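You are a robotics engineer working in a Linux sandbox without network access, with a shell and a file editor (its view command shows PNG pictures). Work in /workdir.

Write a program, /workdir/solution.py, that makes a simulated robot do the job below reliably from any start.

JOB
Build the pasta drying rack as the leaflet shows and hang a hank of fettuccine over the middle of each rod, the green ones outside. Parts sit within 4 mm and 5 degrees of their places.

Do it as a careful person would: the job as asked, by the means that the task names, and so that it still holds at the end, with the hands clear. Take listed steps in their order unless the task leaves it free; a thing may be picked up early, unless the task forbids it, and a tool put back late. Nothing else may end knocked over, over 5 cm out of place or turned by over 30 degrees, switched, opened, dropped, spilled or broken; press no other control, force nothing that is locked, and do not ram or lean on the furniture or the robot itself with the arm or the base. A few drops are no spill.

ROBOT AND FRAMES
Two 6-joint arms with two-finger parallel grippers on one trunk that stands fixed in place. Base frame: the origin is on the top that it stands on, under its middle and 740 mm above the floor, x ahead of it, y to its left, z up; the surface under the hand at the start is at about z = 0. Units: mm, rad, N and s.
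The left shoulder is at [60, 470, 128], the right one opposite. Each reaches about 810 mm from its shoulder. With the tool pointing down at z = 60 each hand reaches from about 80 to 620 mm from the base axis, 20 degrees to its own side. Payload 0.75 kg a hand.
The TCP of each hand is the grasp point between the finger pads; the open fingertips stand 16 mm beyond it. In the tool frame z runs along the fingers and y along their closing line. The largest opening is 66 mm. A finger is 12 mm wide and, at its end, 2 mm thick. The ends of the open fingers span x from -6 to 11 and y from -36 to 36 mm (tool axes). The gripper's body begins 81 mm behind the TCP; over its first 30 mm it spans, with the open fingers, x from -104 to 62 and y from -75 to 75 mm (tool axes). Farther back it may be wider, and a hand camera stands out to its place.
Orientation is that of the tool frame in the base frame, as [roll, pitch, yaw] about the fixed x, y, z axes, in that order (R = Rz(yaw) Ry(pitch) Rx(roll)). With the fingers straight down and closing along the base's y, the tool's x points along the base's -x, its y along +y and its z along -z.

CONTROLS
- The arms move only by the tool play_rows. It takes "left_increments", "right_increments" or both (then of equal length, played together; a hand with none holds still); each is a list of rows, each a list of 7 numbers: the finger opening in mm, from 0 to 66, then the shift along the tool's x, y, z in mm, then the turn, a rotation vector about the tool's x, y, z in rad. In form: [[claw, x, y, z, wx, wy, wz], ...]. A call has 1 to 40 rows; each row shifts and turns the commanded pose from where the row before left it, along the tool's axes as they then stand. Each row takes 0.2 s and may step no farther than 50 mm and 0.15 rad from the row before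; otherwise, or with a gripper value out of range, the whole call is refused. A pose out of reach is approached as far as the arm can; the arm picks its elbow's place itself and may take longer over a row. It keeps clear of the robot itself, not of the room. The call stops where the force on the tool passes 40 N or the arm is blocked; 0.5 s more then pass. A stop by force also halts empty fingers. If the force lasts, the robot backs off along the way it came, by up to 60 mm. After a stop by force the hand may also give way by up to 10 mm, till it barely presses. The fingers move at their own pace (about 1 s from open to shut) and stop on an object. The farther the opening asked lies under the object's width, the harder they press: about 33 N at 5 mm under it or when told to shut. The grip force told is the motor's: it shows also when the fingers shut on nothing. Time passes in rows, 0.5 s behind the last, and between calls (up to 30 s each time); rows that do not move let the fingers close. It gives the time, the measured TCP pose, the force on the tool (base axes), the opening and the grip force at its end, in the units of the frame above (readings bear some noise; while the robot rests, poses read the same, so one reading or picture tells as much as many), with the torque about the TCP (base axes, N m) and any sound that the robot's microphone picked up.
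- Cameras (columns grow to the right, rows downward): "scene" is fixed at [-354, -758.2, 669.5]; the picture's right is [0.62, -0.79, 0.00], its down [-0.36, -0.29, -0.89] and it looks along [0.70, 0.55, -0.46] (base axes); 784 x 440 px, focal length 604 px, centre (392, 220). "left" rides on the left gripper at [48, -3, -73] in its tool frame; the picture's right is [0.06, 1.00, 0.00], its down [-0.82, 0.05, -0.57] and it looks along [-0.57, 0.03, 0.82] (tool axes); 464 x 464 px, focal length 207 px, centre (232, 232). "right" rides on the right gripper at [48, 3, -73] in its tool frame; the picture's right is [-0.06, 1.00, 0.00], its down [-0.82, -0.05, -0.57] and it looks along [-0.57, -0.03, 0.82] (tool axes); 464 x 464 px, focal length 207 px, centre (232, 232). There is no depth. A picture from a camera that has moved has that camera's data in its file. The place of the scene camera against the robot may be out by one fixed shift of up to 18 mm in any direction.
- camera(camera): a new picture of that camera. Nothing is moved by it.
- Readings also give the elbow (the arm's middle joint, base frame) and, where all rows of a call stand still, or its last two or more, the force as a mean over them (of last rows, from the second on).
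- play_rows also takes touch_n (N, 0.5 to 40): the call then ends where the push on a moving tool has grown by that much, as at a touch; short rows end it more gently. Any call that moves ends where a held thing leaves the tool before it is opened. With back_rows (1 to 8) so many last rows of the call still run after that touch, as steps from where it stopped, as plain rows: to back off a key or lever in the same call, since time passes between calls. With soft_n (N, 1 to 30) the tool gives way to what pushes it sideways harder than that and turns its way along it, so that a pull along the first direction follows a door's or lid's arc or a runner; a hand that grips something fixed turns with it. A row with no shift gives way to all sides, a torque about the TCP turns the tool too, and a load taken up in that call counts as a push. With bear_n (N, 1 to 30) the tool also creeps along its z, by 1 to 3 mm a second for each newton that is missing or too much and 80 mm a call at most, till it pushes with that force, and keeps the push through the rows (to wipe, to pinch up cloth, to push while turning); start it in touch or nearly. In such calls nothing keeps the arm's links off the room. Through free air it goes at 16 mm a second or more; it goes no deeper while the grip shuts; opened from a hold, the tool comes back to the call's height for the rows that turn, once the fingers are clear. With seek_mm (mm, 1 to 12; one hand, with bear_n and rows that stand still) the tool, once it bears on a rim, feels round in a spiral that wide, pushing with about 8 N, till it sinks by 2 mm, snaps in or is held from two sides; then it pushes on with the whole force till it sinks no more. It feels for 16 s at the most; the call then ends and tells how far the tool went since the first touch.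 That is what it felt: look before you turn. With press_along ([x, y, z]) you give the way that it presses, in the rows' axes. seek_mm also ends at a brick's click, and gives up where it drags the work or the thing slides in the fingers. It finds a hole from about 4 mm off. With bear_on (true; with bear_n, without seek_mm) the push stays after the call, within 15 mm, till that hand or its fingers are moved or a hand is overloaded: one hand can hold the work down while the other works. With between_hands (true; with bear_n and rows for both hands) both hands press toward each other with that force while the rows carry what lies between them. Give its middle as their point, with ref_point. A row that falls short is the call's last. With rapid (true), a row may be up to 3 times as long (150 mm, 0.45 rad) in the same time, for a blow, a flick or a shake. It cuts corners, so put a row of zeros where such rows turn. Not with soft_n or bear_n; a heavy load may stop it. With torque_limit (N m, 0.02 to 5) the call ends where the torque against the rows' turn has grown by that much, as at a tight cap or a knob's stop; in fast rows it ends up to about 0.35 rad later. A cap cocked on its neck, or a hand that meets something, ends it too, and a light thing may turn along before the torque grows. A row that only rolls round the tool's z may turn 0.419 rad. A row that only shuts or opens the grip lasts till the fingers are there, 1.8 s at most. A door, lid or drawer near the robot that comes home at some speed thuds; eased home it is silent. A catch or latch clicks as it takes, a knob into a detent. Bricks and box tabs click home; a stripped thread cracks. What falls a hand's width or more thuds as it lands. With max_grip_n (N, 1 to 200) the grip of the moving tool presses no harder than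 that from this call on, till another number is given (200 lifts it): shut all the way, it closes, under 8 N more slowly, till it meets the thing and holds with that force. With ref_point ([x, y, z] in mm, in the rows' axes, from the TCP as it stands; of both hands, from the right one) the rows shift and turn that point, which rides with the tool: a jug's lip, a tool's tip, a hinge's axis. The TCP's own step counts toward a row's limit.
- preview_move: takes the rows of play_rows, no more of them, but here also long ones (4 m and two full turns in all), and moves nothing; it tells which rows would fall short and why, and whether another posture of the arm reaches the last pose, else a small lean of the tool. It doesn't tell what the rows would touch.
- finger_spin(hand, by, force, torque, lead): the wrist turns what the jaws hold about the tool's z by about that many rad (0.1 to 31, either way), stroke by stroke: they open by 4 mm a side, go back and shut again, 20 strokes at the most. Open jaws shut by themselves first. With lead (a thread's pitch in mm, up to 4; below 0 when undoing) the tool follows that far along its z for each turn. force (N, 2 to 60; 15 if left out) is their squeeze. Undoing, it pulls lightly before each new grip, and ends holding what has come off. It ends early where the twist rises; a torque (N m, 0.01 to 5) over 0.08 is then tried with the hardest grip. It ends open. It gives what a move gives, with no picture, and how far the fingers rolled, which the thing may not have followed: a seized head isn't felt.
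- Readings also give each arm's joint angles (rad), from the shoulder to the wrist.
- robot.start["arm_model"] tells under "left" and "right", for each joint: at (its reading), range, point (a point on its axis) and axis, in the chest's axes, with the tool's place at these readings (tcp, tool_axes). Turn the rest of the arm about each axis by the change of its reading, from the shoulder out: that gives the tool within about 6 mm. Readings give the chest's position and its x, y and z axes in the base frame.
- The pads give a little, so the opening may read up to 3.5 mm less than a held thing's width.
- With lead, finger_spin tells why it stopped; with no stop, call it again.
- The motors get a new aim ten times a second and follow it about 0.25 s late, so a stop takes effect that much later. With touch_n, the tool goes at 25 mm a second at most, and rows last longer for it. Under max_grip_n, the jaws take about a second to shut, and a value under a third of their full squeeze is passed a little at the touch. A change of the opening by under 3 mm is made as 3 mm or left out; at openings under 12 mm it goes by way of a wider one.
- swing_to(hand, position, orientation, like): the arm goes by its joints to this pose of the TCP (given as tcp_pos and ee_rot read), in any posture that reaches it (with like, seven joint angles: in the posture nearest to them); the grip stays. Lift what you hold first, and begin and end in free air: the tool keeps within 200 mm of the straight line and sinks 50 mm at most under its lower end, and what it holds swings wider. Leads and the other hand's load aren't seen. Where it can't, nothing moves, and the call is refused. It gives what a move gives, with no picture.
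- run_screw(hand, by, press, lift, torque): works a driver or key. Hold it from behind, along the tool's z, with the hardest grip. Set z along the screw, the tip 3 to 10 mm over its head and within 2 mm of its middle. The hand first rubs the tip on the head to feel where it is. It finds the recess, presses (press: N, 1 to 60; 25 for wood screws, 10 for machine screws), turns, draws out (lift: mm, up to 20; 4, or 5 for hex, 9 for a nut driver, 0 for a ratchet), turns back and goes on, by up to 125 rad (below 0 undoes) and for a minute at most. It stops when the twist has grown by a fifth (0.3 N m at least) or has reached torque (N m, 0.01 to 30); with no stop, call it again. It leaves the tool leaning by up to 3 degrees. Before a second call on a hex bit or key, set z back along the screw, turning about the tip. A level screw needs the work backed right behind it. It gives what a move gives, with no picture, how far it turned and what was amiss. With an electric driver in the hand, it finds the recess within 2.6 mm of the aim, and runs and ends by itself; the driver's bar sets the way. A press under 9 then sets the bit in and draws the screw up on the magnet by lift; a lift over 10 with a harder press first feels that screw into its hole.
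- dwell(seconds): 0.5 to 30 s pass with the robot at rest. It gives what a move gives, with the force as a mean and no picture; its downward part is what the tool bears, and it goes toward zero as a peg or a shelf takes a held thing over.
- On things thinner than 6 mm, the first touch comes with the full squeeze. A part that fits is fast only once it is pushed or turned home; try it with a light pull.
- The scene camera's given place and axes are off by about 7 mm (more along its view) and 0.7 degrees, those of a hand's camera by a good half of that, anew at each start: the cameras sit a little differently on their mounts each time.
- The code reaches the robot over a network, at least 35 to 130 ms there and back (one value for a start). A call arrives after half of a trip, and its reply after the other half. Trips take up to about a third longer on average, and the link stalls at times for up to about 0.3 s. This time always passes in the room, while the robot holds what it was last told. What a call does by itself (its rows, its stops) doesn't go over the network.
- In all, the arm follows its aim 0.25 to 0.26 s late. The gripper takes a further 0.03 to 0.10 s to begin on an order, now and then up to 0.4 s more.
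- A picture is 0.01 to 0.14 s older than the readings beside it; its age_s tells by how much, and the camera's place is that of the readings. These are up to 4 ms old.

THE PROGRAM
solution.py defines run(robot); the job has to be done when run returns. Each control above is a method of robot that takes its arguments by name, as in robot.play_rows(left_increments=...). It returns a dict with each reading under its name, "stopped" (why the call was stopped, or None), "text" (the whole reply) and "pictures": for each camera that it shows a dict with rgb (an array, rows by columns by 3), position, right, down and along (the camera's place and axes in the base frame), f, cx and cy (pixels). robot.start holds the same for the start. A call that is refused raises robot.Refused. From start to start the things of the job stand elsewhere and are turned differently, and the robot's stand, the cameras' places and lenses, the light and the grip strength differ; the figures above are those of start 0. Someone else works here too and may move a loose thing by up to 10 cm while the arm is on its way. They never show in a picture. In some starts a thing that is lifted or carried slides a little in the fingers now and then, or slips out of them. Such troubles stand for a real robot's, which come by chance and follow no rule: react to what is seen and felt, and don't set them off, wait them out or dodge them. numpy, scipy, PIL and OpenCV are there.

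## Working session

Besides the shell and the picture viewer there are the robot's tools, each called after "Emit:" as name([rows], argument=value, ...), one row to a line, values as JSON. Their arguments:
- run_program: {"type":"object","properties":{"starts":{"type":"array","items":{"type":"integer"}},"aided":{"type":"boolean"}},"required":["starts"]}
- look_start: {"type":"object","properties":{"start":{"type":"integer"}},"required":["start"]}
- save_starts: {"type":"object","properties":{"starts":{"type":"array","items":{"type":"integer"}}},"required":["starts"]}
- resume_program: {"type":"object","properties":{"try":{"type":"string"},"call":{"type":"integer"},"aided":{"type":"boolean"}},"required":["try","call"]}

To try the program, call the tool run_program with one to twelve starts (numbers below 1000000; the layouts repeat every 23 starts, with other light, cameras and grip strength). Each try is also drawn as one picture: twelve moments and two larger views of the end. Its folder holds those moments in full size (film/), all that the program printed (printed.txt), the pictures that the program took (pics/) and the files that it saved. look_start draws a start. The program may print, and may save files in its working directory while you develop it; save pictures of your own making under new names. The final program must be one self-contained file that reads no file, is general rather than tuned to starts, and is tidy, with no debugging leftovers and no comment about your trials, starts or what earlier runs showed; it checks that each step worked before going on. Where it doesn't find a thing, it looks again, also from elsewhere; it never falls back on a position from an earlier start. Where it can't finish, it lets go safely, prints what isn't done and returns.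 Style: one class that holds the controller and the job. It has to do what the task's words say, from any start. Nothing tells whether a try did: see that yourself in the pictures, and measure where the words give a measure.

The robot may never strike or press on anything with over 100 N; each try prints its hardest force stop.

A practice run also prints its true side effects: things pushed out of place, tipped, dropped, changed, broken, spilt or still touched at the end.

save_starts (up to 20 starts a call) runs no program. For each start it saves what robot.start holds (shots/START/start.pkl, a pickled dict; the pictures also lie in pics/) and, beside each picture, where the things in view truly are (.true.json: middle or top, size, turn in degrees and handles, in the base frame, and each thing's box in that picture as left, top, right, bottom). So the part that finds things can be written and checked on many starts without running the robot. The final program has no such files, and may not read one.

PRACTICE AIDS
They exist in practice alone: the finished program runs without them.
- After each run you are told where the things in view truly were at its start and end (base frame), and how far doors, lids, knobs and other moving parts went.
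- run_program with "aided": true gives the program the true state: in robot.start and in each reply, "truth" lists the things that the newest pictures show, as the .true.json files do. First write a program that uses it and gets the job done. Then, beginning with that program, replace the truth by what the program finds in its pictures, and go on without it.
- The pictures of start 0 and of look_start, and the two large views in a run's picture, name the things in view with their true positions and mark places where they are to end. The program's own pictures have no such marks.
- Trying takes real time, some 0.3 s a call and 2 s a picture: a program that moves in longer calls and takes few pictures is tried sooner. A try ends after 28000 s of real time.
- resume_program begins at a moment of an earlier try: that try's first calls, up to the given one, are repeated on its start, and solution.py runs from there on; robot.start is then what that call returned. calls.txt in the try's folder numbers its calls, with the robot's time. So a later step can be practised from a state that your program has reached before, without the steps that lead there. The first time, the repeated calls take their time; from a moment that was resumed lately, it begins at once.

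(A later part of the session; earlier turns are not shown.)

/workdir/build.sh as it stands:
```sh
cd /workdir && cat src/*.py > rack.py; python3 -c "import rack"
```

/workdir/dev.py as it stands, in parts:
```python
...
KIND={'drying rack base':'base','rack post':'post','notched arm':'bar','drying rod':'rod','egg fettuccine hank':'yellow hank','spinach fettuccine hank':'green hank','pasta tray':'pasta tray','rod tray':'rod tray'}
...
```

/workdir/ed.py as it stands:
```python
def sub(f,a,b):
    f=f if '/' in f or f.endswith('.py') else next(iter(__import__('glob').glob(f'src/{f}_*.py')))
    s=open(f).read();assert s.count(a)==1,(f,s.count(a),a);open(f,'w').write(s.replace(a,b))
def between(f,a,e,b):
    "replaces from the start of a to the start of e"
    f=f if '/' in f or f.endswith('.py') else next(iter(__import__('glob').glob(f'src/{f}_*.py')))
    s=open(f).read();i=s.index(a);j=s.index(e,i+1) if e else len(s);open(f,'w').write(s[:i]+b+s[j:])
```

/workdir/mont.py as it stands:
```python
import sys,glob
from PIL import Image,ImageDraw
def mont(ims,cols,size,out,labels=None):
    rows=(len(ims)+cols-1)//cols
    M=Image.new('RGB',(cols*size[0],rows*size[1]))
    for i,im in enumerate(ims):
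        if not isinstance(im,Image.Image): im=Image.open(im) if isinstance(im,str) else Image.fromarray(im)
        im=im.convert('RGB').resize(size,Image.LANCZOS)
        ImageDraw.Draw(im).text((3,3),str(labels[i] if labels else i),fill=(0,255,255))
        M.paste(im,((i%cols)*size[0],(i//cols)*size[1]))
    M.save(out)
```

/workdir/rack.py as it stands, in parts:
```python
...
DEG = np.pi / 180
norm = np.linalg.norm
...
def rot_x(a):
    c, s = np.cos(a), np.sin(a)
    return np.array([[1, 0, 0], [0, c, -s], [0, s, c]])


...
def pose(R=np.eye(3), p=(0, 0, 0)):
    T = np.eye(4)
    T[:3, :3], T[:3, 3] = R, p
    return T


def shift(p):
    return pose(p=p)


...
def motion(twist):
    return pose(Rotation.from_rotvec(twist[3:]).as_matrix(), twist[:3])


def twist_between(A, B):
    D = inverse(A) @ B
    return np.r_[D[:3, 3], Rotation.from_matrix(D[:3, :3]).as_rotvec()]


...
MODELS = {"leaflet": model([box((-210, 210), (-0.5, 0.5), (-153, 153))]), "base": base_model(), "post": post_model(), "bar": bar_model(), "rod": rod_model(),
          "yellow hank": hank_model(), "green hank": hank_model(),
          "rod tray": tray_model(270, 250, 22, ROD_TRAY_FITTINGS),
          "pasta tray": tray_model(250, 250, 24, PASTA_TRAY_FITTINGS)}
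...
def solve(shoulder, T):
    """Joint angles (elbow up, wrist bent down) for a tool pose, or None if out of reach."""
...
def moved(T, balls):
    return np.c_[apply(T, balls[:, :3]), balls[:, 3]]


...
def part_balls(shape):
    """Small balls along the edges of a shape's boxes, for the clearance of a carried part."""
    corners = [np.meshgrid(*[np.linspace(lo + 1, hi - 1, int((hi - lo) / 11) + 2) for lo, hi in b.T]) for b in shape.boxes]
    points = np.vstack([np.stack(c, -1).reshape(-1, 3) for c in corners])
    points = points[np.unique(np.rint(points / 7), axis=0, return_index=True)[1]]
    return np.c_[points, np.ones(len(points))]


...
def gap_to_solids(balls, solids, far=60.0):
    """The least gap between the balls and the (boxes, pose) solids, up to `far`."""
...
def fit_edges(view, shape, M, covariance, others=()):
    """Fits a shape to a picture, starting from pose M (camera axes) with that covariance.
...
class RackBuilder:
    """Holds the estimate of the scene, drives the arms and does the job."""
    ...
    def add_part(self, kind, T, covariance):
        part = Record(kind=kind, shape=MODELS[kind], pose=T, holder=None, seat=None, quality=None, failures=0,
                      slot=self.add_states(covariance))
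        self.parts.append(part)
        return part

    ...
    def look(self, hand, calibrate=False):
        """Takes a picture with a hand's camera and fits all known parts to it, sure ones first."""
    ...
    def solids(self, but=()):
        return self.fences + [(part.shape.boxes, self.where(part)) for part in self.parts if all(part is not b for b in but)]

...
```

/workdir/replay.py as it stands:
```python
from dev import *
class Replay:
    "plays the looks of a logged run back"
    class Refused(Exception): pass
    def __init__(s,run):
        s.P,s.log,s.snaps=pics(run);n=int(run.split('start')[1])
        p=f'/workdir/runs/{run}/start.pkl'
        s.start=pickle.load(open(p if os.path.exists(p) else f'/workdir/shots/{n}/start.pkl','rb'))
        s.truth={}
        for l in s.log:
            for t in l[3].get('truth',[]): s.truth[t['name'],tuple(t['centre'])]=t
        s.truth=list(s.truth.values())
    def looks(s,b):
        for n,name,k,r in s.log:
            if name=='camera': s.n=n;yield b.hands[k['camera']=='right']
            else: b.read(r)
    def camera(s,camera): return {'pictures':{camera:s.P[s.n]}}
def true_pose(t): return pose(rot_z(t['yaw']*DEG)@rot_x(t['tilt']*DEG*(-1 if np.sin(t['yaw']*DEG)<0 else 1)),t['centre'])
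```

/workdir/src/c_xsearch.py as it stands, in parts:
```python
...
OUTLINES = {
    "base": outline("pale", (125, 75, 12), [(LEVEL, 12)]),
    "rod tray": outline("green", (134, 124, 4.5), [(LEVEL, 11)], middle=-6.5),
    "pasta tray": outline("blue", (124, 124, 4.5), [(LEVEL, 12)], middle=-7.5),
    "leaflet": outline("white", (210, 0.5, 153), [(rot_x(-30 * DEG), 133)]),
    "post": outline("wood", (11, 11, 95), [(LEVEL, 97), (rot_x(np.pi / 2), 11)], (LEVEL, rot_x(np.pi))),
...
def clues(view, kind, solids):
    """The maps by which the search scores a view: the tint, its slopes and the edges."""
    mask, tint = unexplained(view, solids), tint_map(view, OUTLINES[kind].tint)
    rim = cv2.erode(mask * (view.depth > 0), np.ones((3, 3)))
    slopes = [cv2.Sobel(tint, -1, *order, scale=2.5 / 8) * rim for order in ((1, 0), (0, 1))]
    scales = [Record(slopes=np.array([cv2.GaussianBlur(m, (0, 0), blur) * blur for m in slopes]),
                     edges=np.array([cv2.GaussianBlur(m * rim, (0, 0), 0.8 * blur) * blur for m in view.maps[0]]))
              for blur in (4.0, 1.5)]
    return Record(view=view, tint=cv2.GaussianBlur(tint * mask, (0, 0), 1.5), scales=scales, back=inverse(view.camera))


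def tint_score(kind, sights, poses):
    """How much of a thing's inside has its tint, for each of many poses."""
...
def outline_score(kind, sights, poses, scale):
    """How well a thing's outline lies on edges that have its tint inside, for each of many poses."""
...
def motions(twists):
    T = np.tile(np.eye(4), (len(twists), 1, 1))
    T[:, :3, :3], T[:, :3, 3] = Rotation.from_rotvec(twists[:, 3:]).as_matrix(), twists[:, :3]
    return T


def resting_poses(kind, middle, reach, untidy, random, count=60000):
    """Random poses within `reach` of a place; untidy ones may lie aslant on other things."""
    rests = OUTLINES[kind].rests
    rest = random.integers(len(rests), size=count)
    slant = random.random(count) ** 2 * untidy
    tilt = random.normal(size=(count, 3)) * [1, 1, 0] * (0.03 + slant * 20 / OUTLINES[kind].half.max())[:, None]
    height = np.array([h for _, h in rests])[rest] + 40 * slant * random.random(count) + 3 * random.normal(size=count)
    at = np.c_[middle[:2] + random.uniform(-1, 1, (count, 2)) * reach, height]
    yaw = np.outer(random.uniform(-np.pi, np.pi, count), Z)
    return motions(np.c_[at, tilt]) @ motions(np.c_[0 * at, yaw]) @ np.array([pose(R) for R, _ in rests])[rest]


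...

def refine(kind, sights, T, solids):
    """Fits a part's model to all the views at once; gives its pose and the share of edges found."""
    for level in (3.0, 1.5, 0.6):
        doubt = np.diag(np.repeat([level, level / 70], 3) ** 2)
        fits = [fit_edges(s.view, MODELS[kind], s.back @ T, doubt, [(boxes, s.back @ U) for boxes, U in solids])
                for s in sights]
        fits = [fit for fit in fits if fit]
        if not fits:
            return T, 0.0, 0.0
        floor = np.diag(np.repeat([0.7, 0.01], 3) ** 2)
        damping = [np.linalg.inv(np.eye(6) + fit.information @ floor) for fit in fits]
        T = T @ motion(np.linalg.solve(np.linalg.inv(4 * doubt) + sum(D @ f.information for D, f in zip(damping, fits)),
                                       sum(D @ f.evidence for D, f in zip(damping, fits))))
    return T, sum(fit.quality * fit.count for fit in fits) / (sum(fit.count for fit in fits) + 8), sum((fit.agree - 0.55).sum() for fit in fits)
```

View /workdir/v/m6.png

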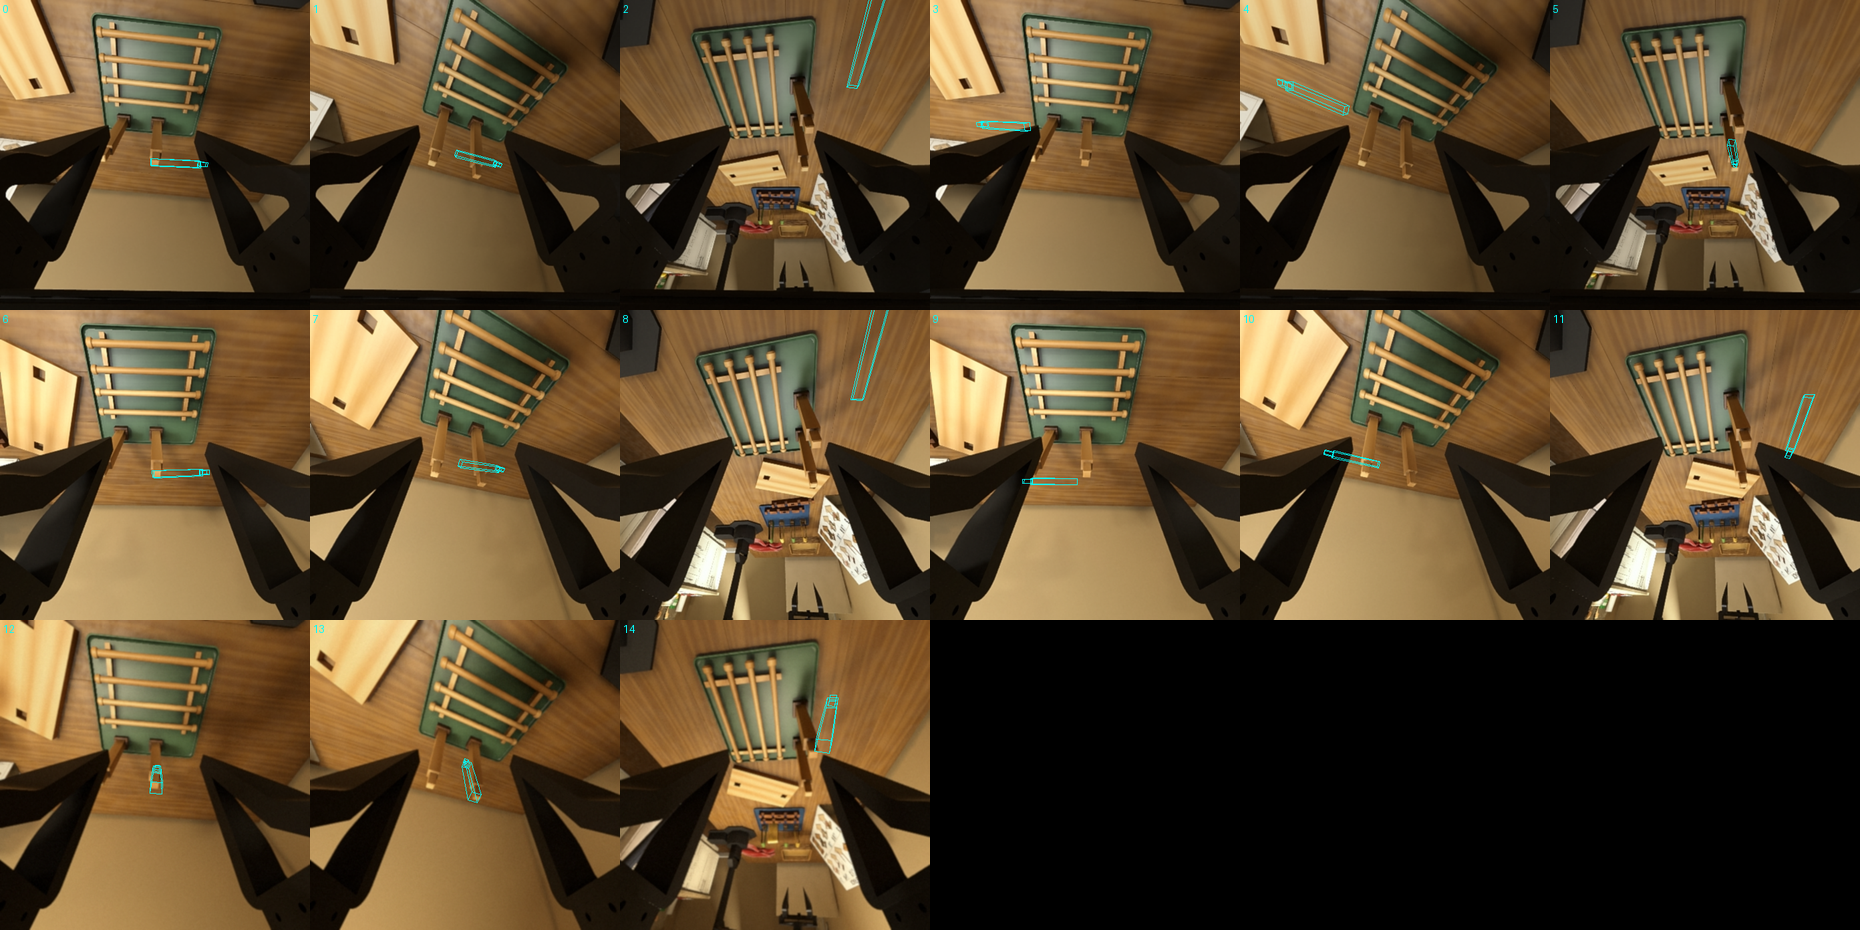

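```bash
cd /workdir && python3 - <<'E'
from ed import *
f='src/c_xsearch.py'
sub(f,'''cv2.GaussianBlur(m * rim, (0, 0), 0.8 * blur) * blur for m in view.maps[0]]))''','''cv2.GaussianBlur(m, (0, 0), 0.8 * blur) * blur for m in edges]))''')
sub(f,'''    scales = [Record(slopes''','''    edges = np.clip(view.maps[0] - 0.17, 0, 0.2) * 2.5 * rim
    scales = [Record(slopes''')
E
sh build.sh; (python3 t.py 0 1 4 > /tmp/a.txt & python3 t.py 6 9 11 > /tmp/b.txt; wait; cat /tmp/a.txt /tmp/b.txt)
```

```text
0 ba 1.65/0.86 d1 a1 (0.21/0.47) | ba 1.67/0.88 d1 a1 (0.57/0.50) | gr 0.70/0.80 d2 a1 (0.40/0.40) | gr 0.89/0.82 d1 a2 (0.36/0.54) | po 0.64/0.59 d26 a14 [0.56/0.86] (0.59/0.43) | po 0.83/0.39 d164 a94 [0.28/0.75] (0.40/0.53) | ro 0.97/0.83 d3 a0 (0.43/0.40) | ro 1.05/0.78 d3 a0 (0.29/0.35) | ro 1.23/0.84 d5 a1 (0.32/0.39) | ro 1.24/0.77 d4 a1 (0.31/0.31) | ye 0.86/0.86 d4 a1 (0.36/0.47) | ye 0.91/0.88 d4 a4 (0.39/0.63) 0.7s
1 ba 1.60/0.90 d2 a2 (0.63/0.58) | ba 1.78/0.89 d2 a1 (0.37/0.55) | gr 0.77/0.89 d2 a0 (0.45/0.44) | gr 0.84/0.86 d3 a0 (0.41/0.52) | po 0.64/0.41 d173 a82 [0.46/0.85] (0.51/0.55) | po 0.70/0.51 d155 a76 [0.50/0.83] (0.61/0.54) | ro 0.25/0.63 d176 a86 [0.51/0.81] (0.24/0.66) | ro 1.03/0.77 d1 a1 (0.24/0.60) | ro 1.22/0.82 d1 a0 (0.39/0.56) | ro 1.22/0.82 d2 a1 (0.28/0.50) | ye 0.76/0.82 d4 a1 (0.77/0.62) | ye 1.08/0.88 d5 a0 (0.38/0.58) 0.8s
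4 ba 1.61/0.88 d1 a2 (0.27/0.61) | ba 1.79/0.88 d1 a1 (0.29/0.62) | gr 0.78/0.87 d3 a1 (0.42/0.51) | gr 0.89/0.85 d2 a1 (0.37/0.37) | po 0.65/0.42 d185 a88 [0.50/0.88] (0.63/0.40) | po 0.75/0.62 d191 a76 [0.53/0.87] (0.60/0.52) | ro 0.98/0.87 d1 a1 (0.29/0.53) | ro 1.06/0.83 d1 a1 (0.41/0.39) | ro 1.27/0.87 d3 a1 (0.40/0.67) | ro 1.28/0.80 d2 a1 (0.36/0.34) | ye 0.96/0.83 d4 a1 (0.28/0.57) | ye 1.35/0.86 d7 a65 [1.35/0.86] (0.47/0.64) 0.8s
6 ba 1.60/0.90 d1 a1 (0.62/0.41) | ba 1.80/0.92 d1 a0 (0.36/0.43) | gr 0.82/0.86 d3 a1 (0.58/0.46) | gr 0.91/0.86 d2 a1 (0.50/0.67) | po 0.66/0.55 d28 a18 [0.52/0.88] (0.59/0.47) | po 0.81/0.55 d203 a82 [0.59/0.87] (0.62/0.64) | ro 1.01/0.87 d1 a1 (0.42/0.47) | ro 1.04/0.82 d1 a1 (0.34/0.20) | ro 1.23/0.88 d2 a1 (0.30/0.55) | ro 1.27/0.83 d2 a1 (0.35/0.23) | ye 0.95/0.85 d3 a1 (0.60/0.45) | ye 1.52/0.89 d6 a106 (0.77/0.72) 0.7s
9 ba 1.05/0.91 d3 a1 (0.64/0.46) | ba 1.63/0.90 d2 a1 (0.64/0.63) | gr 0.85/0.89 d3 a0 (0.54/0.46) | gr 0.91/0.88 d2 a0 (0.40/0.68) | po 0.71/0.66 d217 a90 [0.53/0.86] (0.62/0.66) | po 0.73/0.49 d184 a91 [0.52/0.90] (0.64/0.50) | ro 0.99/0.84 d1 a0 (0.43/0.40) | ro 1.02/0.82 d1 a1 (0.37/0.51) | ro 1.22/0.86 d1 a0 (0.44/0.50) | ro 1.25/0.87 d1 a0 (0.43/0.55) | ye 0.82/0.88 d2 a1 (0.66/0.71) | ye 1.03/0.89 d3 a1 (0.49/0.65) 0.8s
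11 ba 1.55/0.92 d2 a1 (0.41/0.63) | ba 1.56/0.93 d2 a2 (0.54/0.56) | gr 0.82/0.89 d2 a1 (0.54/0.52) | gr 0.85/0.86 d3 a0 (0.24/0.39) | po 0.55/0.41 d25 a10 [0.50/0.85] (0.58/0.43) | po 0.70/0.43 d171 a103 [0.56/0.78] (0.63/0.47) | ro 0.93/0.78 d2 a1 (0.41/0.44) | ro 1.02/0.72 d1 a0 (0.38/0.38) | ro 1.21/0.76 d4 a1 (0.11/0.54) | ro 1.22/0.77 d3 a1 (0.49/0.54) | ye 0.71/0.86 d3 a1 (0.61/0.48) | ye 1.08/0.87 d3 a0 (0.44/0.54) 0.9s
```

```bash
cd /workdir && python3 - <<'E'
from ed import *
f='src/c_xsearch.py'
between(f,'def resting_poses','def refine','''def resting_poses(kind, rest, middle, reach, aslant, random, count=40000):
    """Random poses within `reach` of a place, lying flat or aslant on other things."""
    turn, height = rest
    slant = random.random(count) * aslant
    tilt = random.normal(size=(count, 3)) * [1, 1, 0] * (slant * 20 / OUTLINES[kind].half.max())[:, None]
    lift = 40 * slant * random.random(count) + 4 * random.random(count) * (MODELS[kind].girth < 100)
    at = np.c_[middle[:2] + random.uniform(-1, 1, (count, 2)) * reach, height + lift]
    yaw = np.outer(random.uniform(-np.pi, np.pi, count), Z)
    return motions(np.c_[at, tilt]) @ motions(np.c_[0 * at, yaw]) @ pose(turn)


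def climb(kind, sights, poses, level, random):
    """Climbs from the most promising of the poses, if `level` only by sliding and turning on
    the table; gives the best few that differ."""
    def best(scores, count):
        return np.argsort(-scores)[:count]

    half = OUTLINES[kind].half
    steps = np.r_[3 + 0.06 * half, np.minimum(6 / np.maximum(np.roll(half, 1), np.roll(half, 2)), 0.25)]
    poses = poses[best(tint_score(kind, sights, poses) + 0.2 * random.random(len(poses)), 10000)]
    scores = outline_score(kind, sights, poses, 0)
    for stage in range(14):
        poses = poses[best(scores, int(300 * 0.7 ** stage) + 25)]
        size = (len(poses), 16, 6)
        twists = random.normal(size=size) * steps * 0.85 ** stage * (random.random(size) < 0.6)
        twists[:, 0] = 0
        if level:
            up = poses[:, None, 2, :3]
            twists[..., :3] -= up * (twists[..., :3] * up).sum(-1, keepdims=True)
            twists[..., 3:] = up * (twists[..., 3:] * up).sum(-1, keepdims=True)
        tries = poses[:, None] @ motions(twists.reshape(-1, 6)).reshape(-1, 16, 4, 4)
        scores = outline_score(kind, sights, tries.reshape(-1, 4, 4), int(stage > 6)).reshape(-1, 16)
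        poses, scores = tries[np.arange(len(tries)), scores.argmax(1)], scores.max(1)
    found = []
    for T in poses[best(scores, len(scores))]:
        if all(norm(T[:3, 3] - U[:3, 3]) > 8 or abs(T[:3, half.argmax()] @ U[:3, half.argmax()]) < 0.98 for U in found):
            found.append(T)
    return found[:3]


''')
between(f,'def refine',None,'''def refine(kind, sights, T, solids):
    """Fits a thing's model to all the views at once, and tells how well they bear it out."""
    floor = np.diag(np.repeat([0.7, 0.01], 3) ** 2)
    for level in (3.0, 1.5, 0.6):
        doubt = np.diag(np.repeat([level, level / 70], 3) ** 2)
        fits = [fit for s in sights if (fit := fit_edges(s.view, MODELS[kind], s.back @ T, doubt,
                                                        [(boxes, s.back @ U) for boxes, U in solids]))]
        information, evidence = np.linalg.inv(4 * doubt), np.zeros(6)
        for fit in fits:
            damping = np.linalg.inv(np.eye(6) + fit.information @ floor)
            information, evidence = information + damping @ fit.information, evidence + damping @ fit.evidence
        T = T @ motion(np.linalg.solve(information, evidence))
    quality = sum(fit.quality * fit.count for fit in fits) / (sum(fit.count for fit in fits) + 8)
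    return Record(pose=T, quality=quality, support=sum((fit.agree - 0.55).sum() for fit in fits),
                  merit=quality + 0.4 * min(outline_score(kind, sights, T[None], 1)[0], 1))


def search(kind, views, solids, last, reach, random):
    """The best pose for a thing within `reach` of its last one, among the known solids."""
    form, sights = OUTLINES[kind], [clues(view, kind, solids) for view in views]
    starts = [last]
    for rest in form.rests:
        for aslant in (False, True) if rest[1] < 30 and MODELS[kind].girth < 100 else (False,):
            starts += climb(kind, sights, resting_poses(kind, rest, last[:3, 3], reach, aslant, random), not aslant, random)
    found = [max((refine(kind, sights, T @ pose(R), solids) for R in form.flips),
                 key=lambda fit: fit.support * (1 + 0.2 * fit.pose[2, 2])) for T in starts]
    balls = part_balls(MODELS[kind])
    return max(found, key=lambda fit: fit.merit - (gap_to_solids(moved(fit.pose, balls), solids) < -6))
''')
E
sh build.sh; cat > t.py <<'E'
from replay import *
from mont import mont
_,cams=pickle.load(open('col.pkl','rb'))
rng=np.random.default_rng(0);ims=[]
for n in map(int,sys.argv[1:]):
    r=Replay(f'022_start{n}');b=RackBuilder(r);V={}
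    for h in r.looks(b): v=b.look(h,True);v.camera=cams[n,r.n];V[r.n]=v
    for t in r.truth:
        if t['name'] in KIND: T=true_pose(t);b.add_part(KIND[t['name']],T,np.eye(6))
        elif t['name']=='leaflet': b.add_part('leaflet',true_pose(t)@shift((0,-20,0))@pose(rot_x(-30*DEG)),np.eye(6))
    out=[]
    for p in b.parts:
        kind=p.kind;views=[V[i] for i in ((6,8,10) if kind=='base' else (4,16,18) if p.pose[1,3]>0 else (6,10,12))];t=time.time()
        mid=shift(rng.uniform(-70,70,3)*[1,1,0])@p.pose
        F=search(kind,views,b.solids(but=[p]),mid,130,rng);t=time.time()-t
        G=search(kind,views,b.solids(),mid,130,rng)
        T=F.pose;d=norm(T[:3,3]-p.pose[:3,3])
        out.append('%s %.2f/%.2f d%.0f a%.0f (%.2f/%.2f)'%(kind[:2],F.merit,F.quality,d,np.degrees(np.arccos(T[2,2] if kind!='rod' else abs(T[:3,0]@p.pose[:3,0]))),G.merit,G.quality))
        if kind=='leaflet': print(twist_between(p.pose,T))
    print(n,' | '.join(sorted(out)),'%.1fs'%t,flush=True)
E
(python3 t.py 0 4 > /tmp/a.txt & python3 t.py 6 9 > /tmp/b.txt; wait; cat /tmp/a.txt /tmp/b.txt)
```

```text
[-2.27  2.55 -0.31  0.01  0.   -0.  ]
0 ba 1.26/0.86 d1 a1 (0.51/0.34) | ba 1.28/0.88 d1 a1 (0.62/0.48) | ba 1.35/0.95 d1 a0 (0.52/0.35) | gr 0.49/0.32 d36 a116 (0.66/0.57) | gr 0.80/0.62 d118 a84 (0.83/0.68) | le 1.36/0.96 d3 a29 (0.71/0.63) | pa 1.33/0.93 d3 a0 (0.31/0.24) | po 0.63/0.38 d222 a90 (0.61/0.40) | po 0.77/0.48 d148 a92 (0.71/0.44) | ro 1.17/0.77 d4 a1 (0.83/0.65) | ro 1.18/0.78 d2 a0 (0.66/0.49) | ro 1.22/0.82 d3 a0 (0.86/0.67) | ro 1.25/0.85 d4 a1 (0.53/0.37) | ro 1.31/0.91 d1 a1 (0.86/0.79) | ye 0.83/0.54 d106 a65 (0.59/0.47) | ye 1.20/0.86 d4 a1 (0.62/0.50) 1.3s
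[ 5.3   3.65  3.23 -0.01  0.01  0.01]
4 ba 1.28/0.88 d1 a1 (0.61/0.49) | ba 1.28/0.88 d1 a2 (0.69/0.50) | ba 1.34/0.94 d1 a1 (0.75/0.66) | gr 0.72/0.47 d28 a19 (0.70/0.59) | gr 0.80/0.60 d127 a90 (0.85/0.64) | le 1.35/0.95 d7 a30 (1.04/0.93) | pa 0.79/0.53 d48 a5 (0.33/0.25) | po 0.69/0.44 d158 a88 (0.89/0.60) | po 0.85/0.53 d172 a103 (0.80/0.56) | ro 1.21/0.81 d3 a1 (0.71/0.58) | ro 1.23/0.83 d1 a1 (0.68/0.50) | ro 1.26/0.86 d1 a1 (0.69/0.56) | ro 1.27/0.87 d3 a1 (0.70/0.56) | ro 1.36/0.96 d3 a0 (0.66/0.51) | ye 0.81/0.55 d185 a103 (0.80/0.58) | ye 1.27/0.87 d7 a65 (0.94/0.77) 1.5s
[ 6.3   4.98  2.18 -0.01  0.    0.01]
6 ba 1.30/0.90 d1 a1 (0.68/0.52) | ba 1.32/0.92 d1 a0 (0.55/0.35) | ba 1.34/0.94 d1 a1 (0.68/0.44) | gr 0.53/0.38 d40 a89 (0.71/0.62) | gr 0.97/0.65 d117 a89 (0.81/0.63) | le 1.34/0.94 d8 a30 (0.97/0.88) | pa 1.29/0.89 d2 a0 (0.47/0.40) | po 0.77/0.49 d138 a83 (0.75/0.55) | po 0.90/0.58 d151 a75 (0.74/0.48) | ro 1.06/0.72 d36 a2 (0.73/0.54) | ro 1.23/0.83 d1 a1 (0.72/0.55) | ro 1.23/0.83 d2 a1 (0.61/0.49) | ro 1.25/0.85 d1 a1 (0.67/0.49) | ro 1.28/0.88 d2 a1 (0.62/0.48) | ye 0.65/0.63 d48 a5 (0.64/0.64) | ye 1.28/0.88 d5 a71 (0.93/0.71) 1.5s
[ 8.11  5.89  1.32 -0.02 -0.    0.  ]
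9 ba 1.30/0.90 d2 a1 (0.70/0.59) | ba 1.31/0.91 d3 a1 (0.85/0.85) | ba 1.36/0.96 d1 a0 (0.74/0.48) | gr 0.93/0.74 d127 a91 (0.93/0.76) | gr 1.25/0.88 d2 a0 (0.73/0.61) | le 1.35/0.95 d10 a31 (0.84/0.71) | pa 1.34/0.94 d3 a2 (0.38/0.28) | po 0.73/0.50 d34 a5 (0.93/0.70) | po 0.89/0.57 d215 a74 (0.90/0.60) | ro 1.20/0.84 d1 a1 (0.69/0.54) | ro 1.21/0.81 d1 a1 (0.76/0.59) | ro 1.26/0.86 d1 a0 (0.61/0.53) | ro 1.27/0.87 d1 a0 (0.62/0.53) | ro 1.36/0.96 d4 a1 (0.61/0.44) | ye 1.20/0.87 d2 a1 (0.72/0.55) | ye 1.29/0.89 d3 a1 (0.92/0.74) 1.5s
```

```bash
cd /workdir && python3 - <<'E'
from ed import *
f='src/c_xsearch.py'
between(f,'    found = [max((refine',None,'''    def verify(T):
        return max((refine(kind, sights, T @ pose(R), solids) for R in form.flips),
                   key=lambda fit: fit.support * (1 + 0.2 * fit.pose[2, 2]))

    best = max(map(verify, starts), key=lambda fit: fit.merit)
    slid = best.pose @ motions(np.outer(np.arange(-90, 91, 1.5), np.eye(6)[form.half.argmax()]))
    return max(best, verify(slid[outline_score(kind, sights, slid, 1).argmax()]), key=lambda fit: fit.merit)
''')
sub(f,'''    def verify(T):''','''
    def verify(T):''')
E
sh build.sh; (python3 t.py 0 4 11 > /tmp/a.txt & python3 t.py 6 9 8 > /tmp/b.txt; wait; cat /tmp/a.txt /tmp/b.txt | sed 's/([^)]*)//g')
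```

```text
[-2.27  2.55 -0.31  0.01  0.   -0.  ]
0 ba 1.26/0.86 d1 a1  | ba 1.28/0.88 d1 a1  | ba 1.35/0.95 d1 a0  | gr 1.10/0.81 d2 a1  | gr 1.18/0.82 d1 a1  | le 1.36/0.96 d3 a29  | pa 1.33/0.93 d3 a0  | po 0.75/0.49 d249 a86  | po 0.77/0.48 d148 a92  | ro 1.18/0.78 d2 a0  | ro 1.18/0.78 d4 a1  | ro 1.22/0.82 d3 a0  | ro 1.25/0.85 d4 a1  | ro 1.34/0.94 d1 a0  | ye 1.19/0.82 d3 a1  | ye 1.21/0.86 d4 a1  1.7s
[ 5.3   3.65  3.23 -0.01  0.01  0.01]
4 ba 1.28/0.88 d1 a1  | ba 1.28/0.88 d1 a2  | ba 1.34/0.94 d1 a1  | gr 1.19/0.88 d3 a1  | gr 1.21/0.85 d2 a1  | le 1.35/0.95 d7 a30  | pa 1.35/0.95 d3 a1  | po 0.69/0.44 d158 a88  | po 0.89/0.55 d221 a74  | ro 1.21/0.81 d3 a1  | ro 1.23/0.83 d1 a1  | ro 1.26/0.86 d1 a1  | ro 1.27/0.87 d3 a1  | ro 1.37/0.97 d3 a0  | ye 1.21/0.83 d4 a1  | ye 1.27/0.87 d7 a65  1.7s
[-2.72  2.14  0.33  0.02 -0.   -0.01]
11 ba 1.32/0.92 d2 a1  | ba 1.33/0.93 d2 a2  | ba 1.36/0.96 d2 a1  | gr 1.20/0.86 d3 a0  | gr 1.25/0.89 d2 a0  | le 1.33/0.93 d3 a29  | pa 1.32/0.92 d3 a1  | po 0.65/0.47 d130 a175  | po 1.01/0.77 d202 a91  | ro 1.12/0.72 d1 a0  | ro 1.15/0.75 d4 a1  | ro 1.15/0.77 d2 a1  | ro 1.18/0.78 d3 a1  | ro 1.36/0.96 d3 a0  | ye 1.14/0.86 d3 a1  | ye 1.27/0.87 d3 a0  1.5s
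[ 6.3   4.98  2.18 -0.01  0.    0.01]
6 ba 1.30/0.90 d1 a1  | ba 1.32/0.92 d1 a0  | ba 1.34/0.94 d1 a1  | gr 1.19/0.86 d3 a1  | gr 1.22/0.86 d2 a1  | le 1.34/0.94 d8 a30  | pa 1.31/0.91 d3 a1  | po 0.77/0.49 d138 a88  | po 0.90/0.58 d151 a75  | ro 1.23/0.83 d1 a1  | ro 1.23/0.83 d2 a1  | ro 1.26/0.86 d1 a1  | ro 1.28/0.88 d2 a1  | ro 1.35/0.95 d3 a0  | ye 1.23/0.87 d3 a0  | ye 1.28/0.88 d5 a71  1.8s
[ 8.11  5.89  1.32 -0.02 -0.    0.  ]
9 ba 1.30/0.90 d2 a1  | ba 1.31/0.91 d3 a1  | ba 1.36/0.96 d1 a0  | gr 1.23/0.89 d3 a0  | gr 1.25/0.88 d2 a0  | le 1.35/0.95 d10 a31  | pa 1.34/0.94 d3 a2  | po 0.79/0.64 d168 a90  | po 0.91/0.60 d220 a80  | ro 1.20/0.83 d1 a1  | ro 1.21/0.81 d1 a1  | ro 1.26/0.86 d1 a0  | ro 1.27/0.87 d1 a1  | ro 1.36/0.96 d4 a0  | ye 1.21/0.87 d2 a1  | ye 1.29/0.89 d3 a1  1.5s
[-1.51  0.82  0.63  0.02  0.   -0.01]
8 ba 1.29/0.89 d1 a1  | ba 1.30/0.90 d1 a1  | ba 1.32/0.92 d1 a0  | gr 1.05/0.77 d1 a1  | gr 1.09/0.80 d3 a1  | le 1.35/0.95 d2 a29  | pa 1.34/0.94 d2 a1  | po 0.76/0.45 d203 a90  | po 0.80/0.57 d188 a82  | ro 1.18/0.78 d2 a1  | ro 1.20/0.80 d1 a0  | ro 1.20/0.80 d2 a1  | ro 1.24/0.84 d2 a0  | ro 1.33/0.93 d1 a0  | ye 0.89/0.75 d1 a1  | ye 1.20/0.84 d3 a1  1.5s
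```

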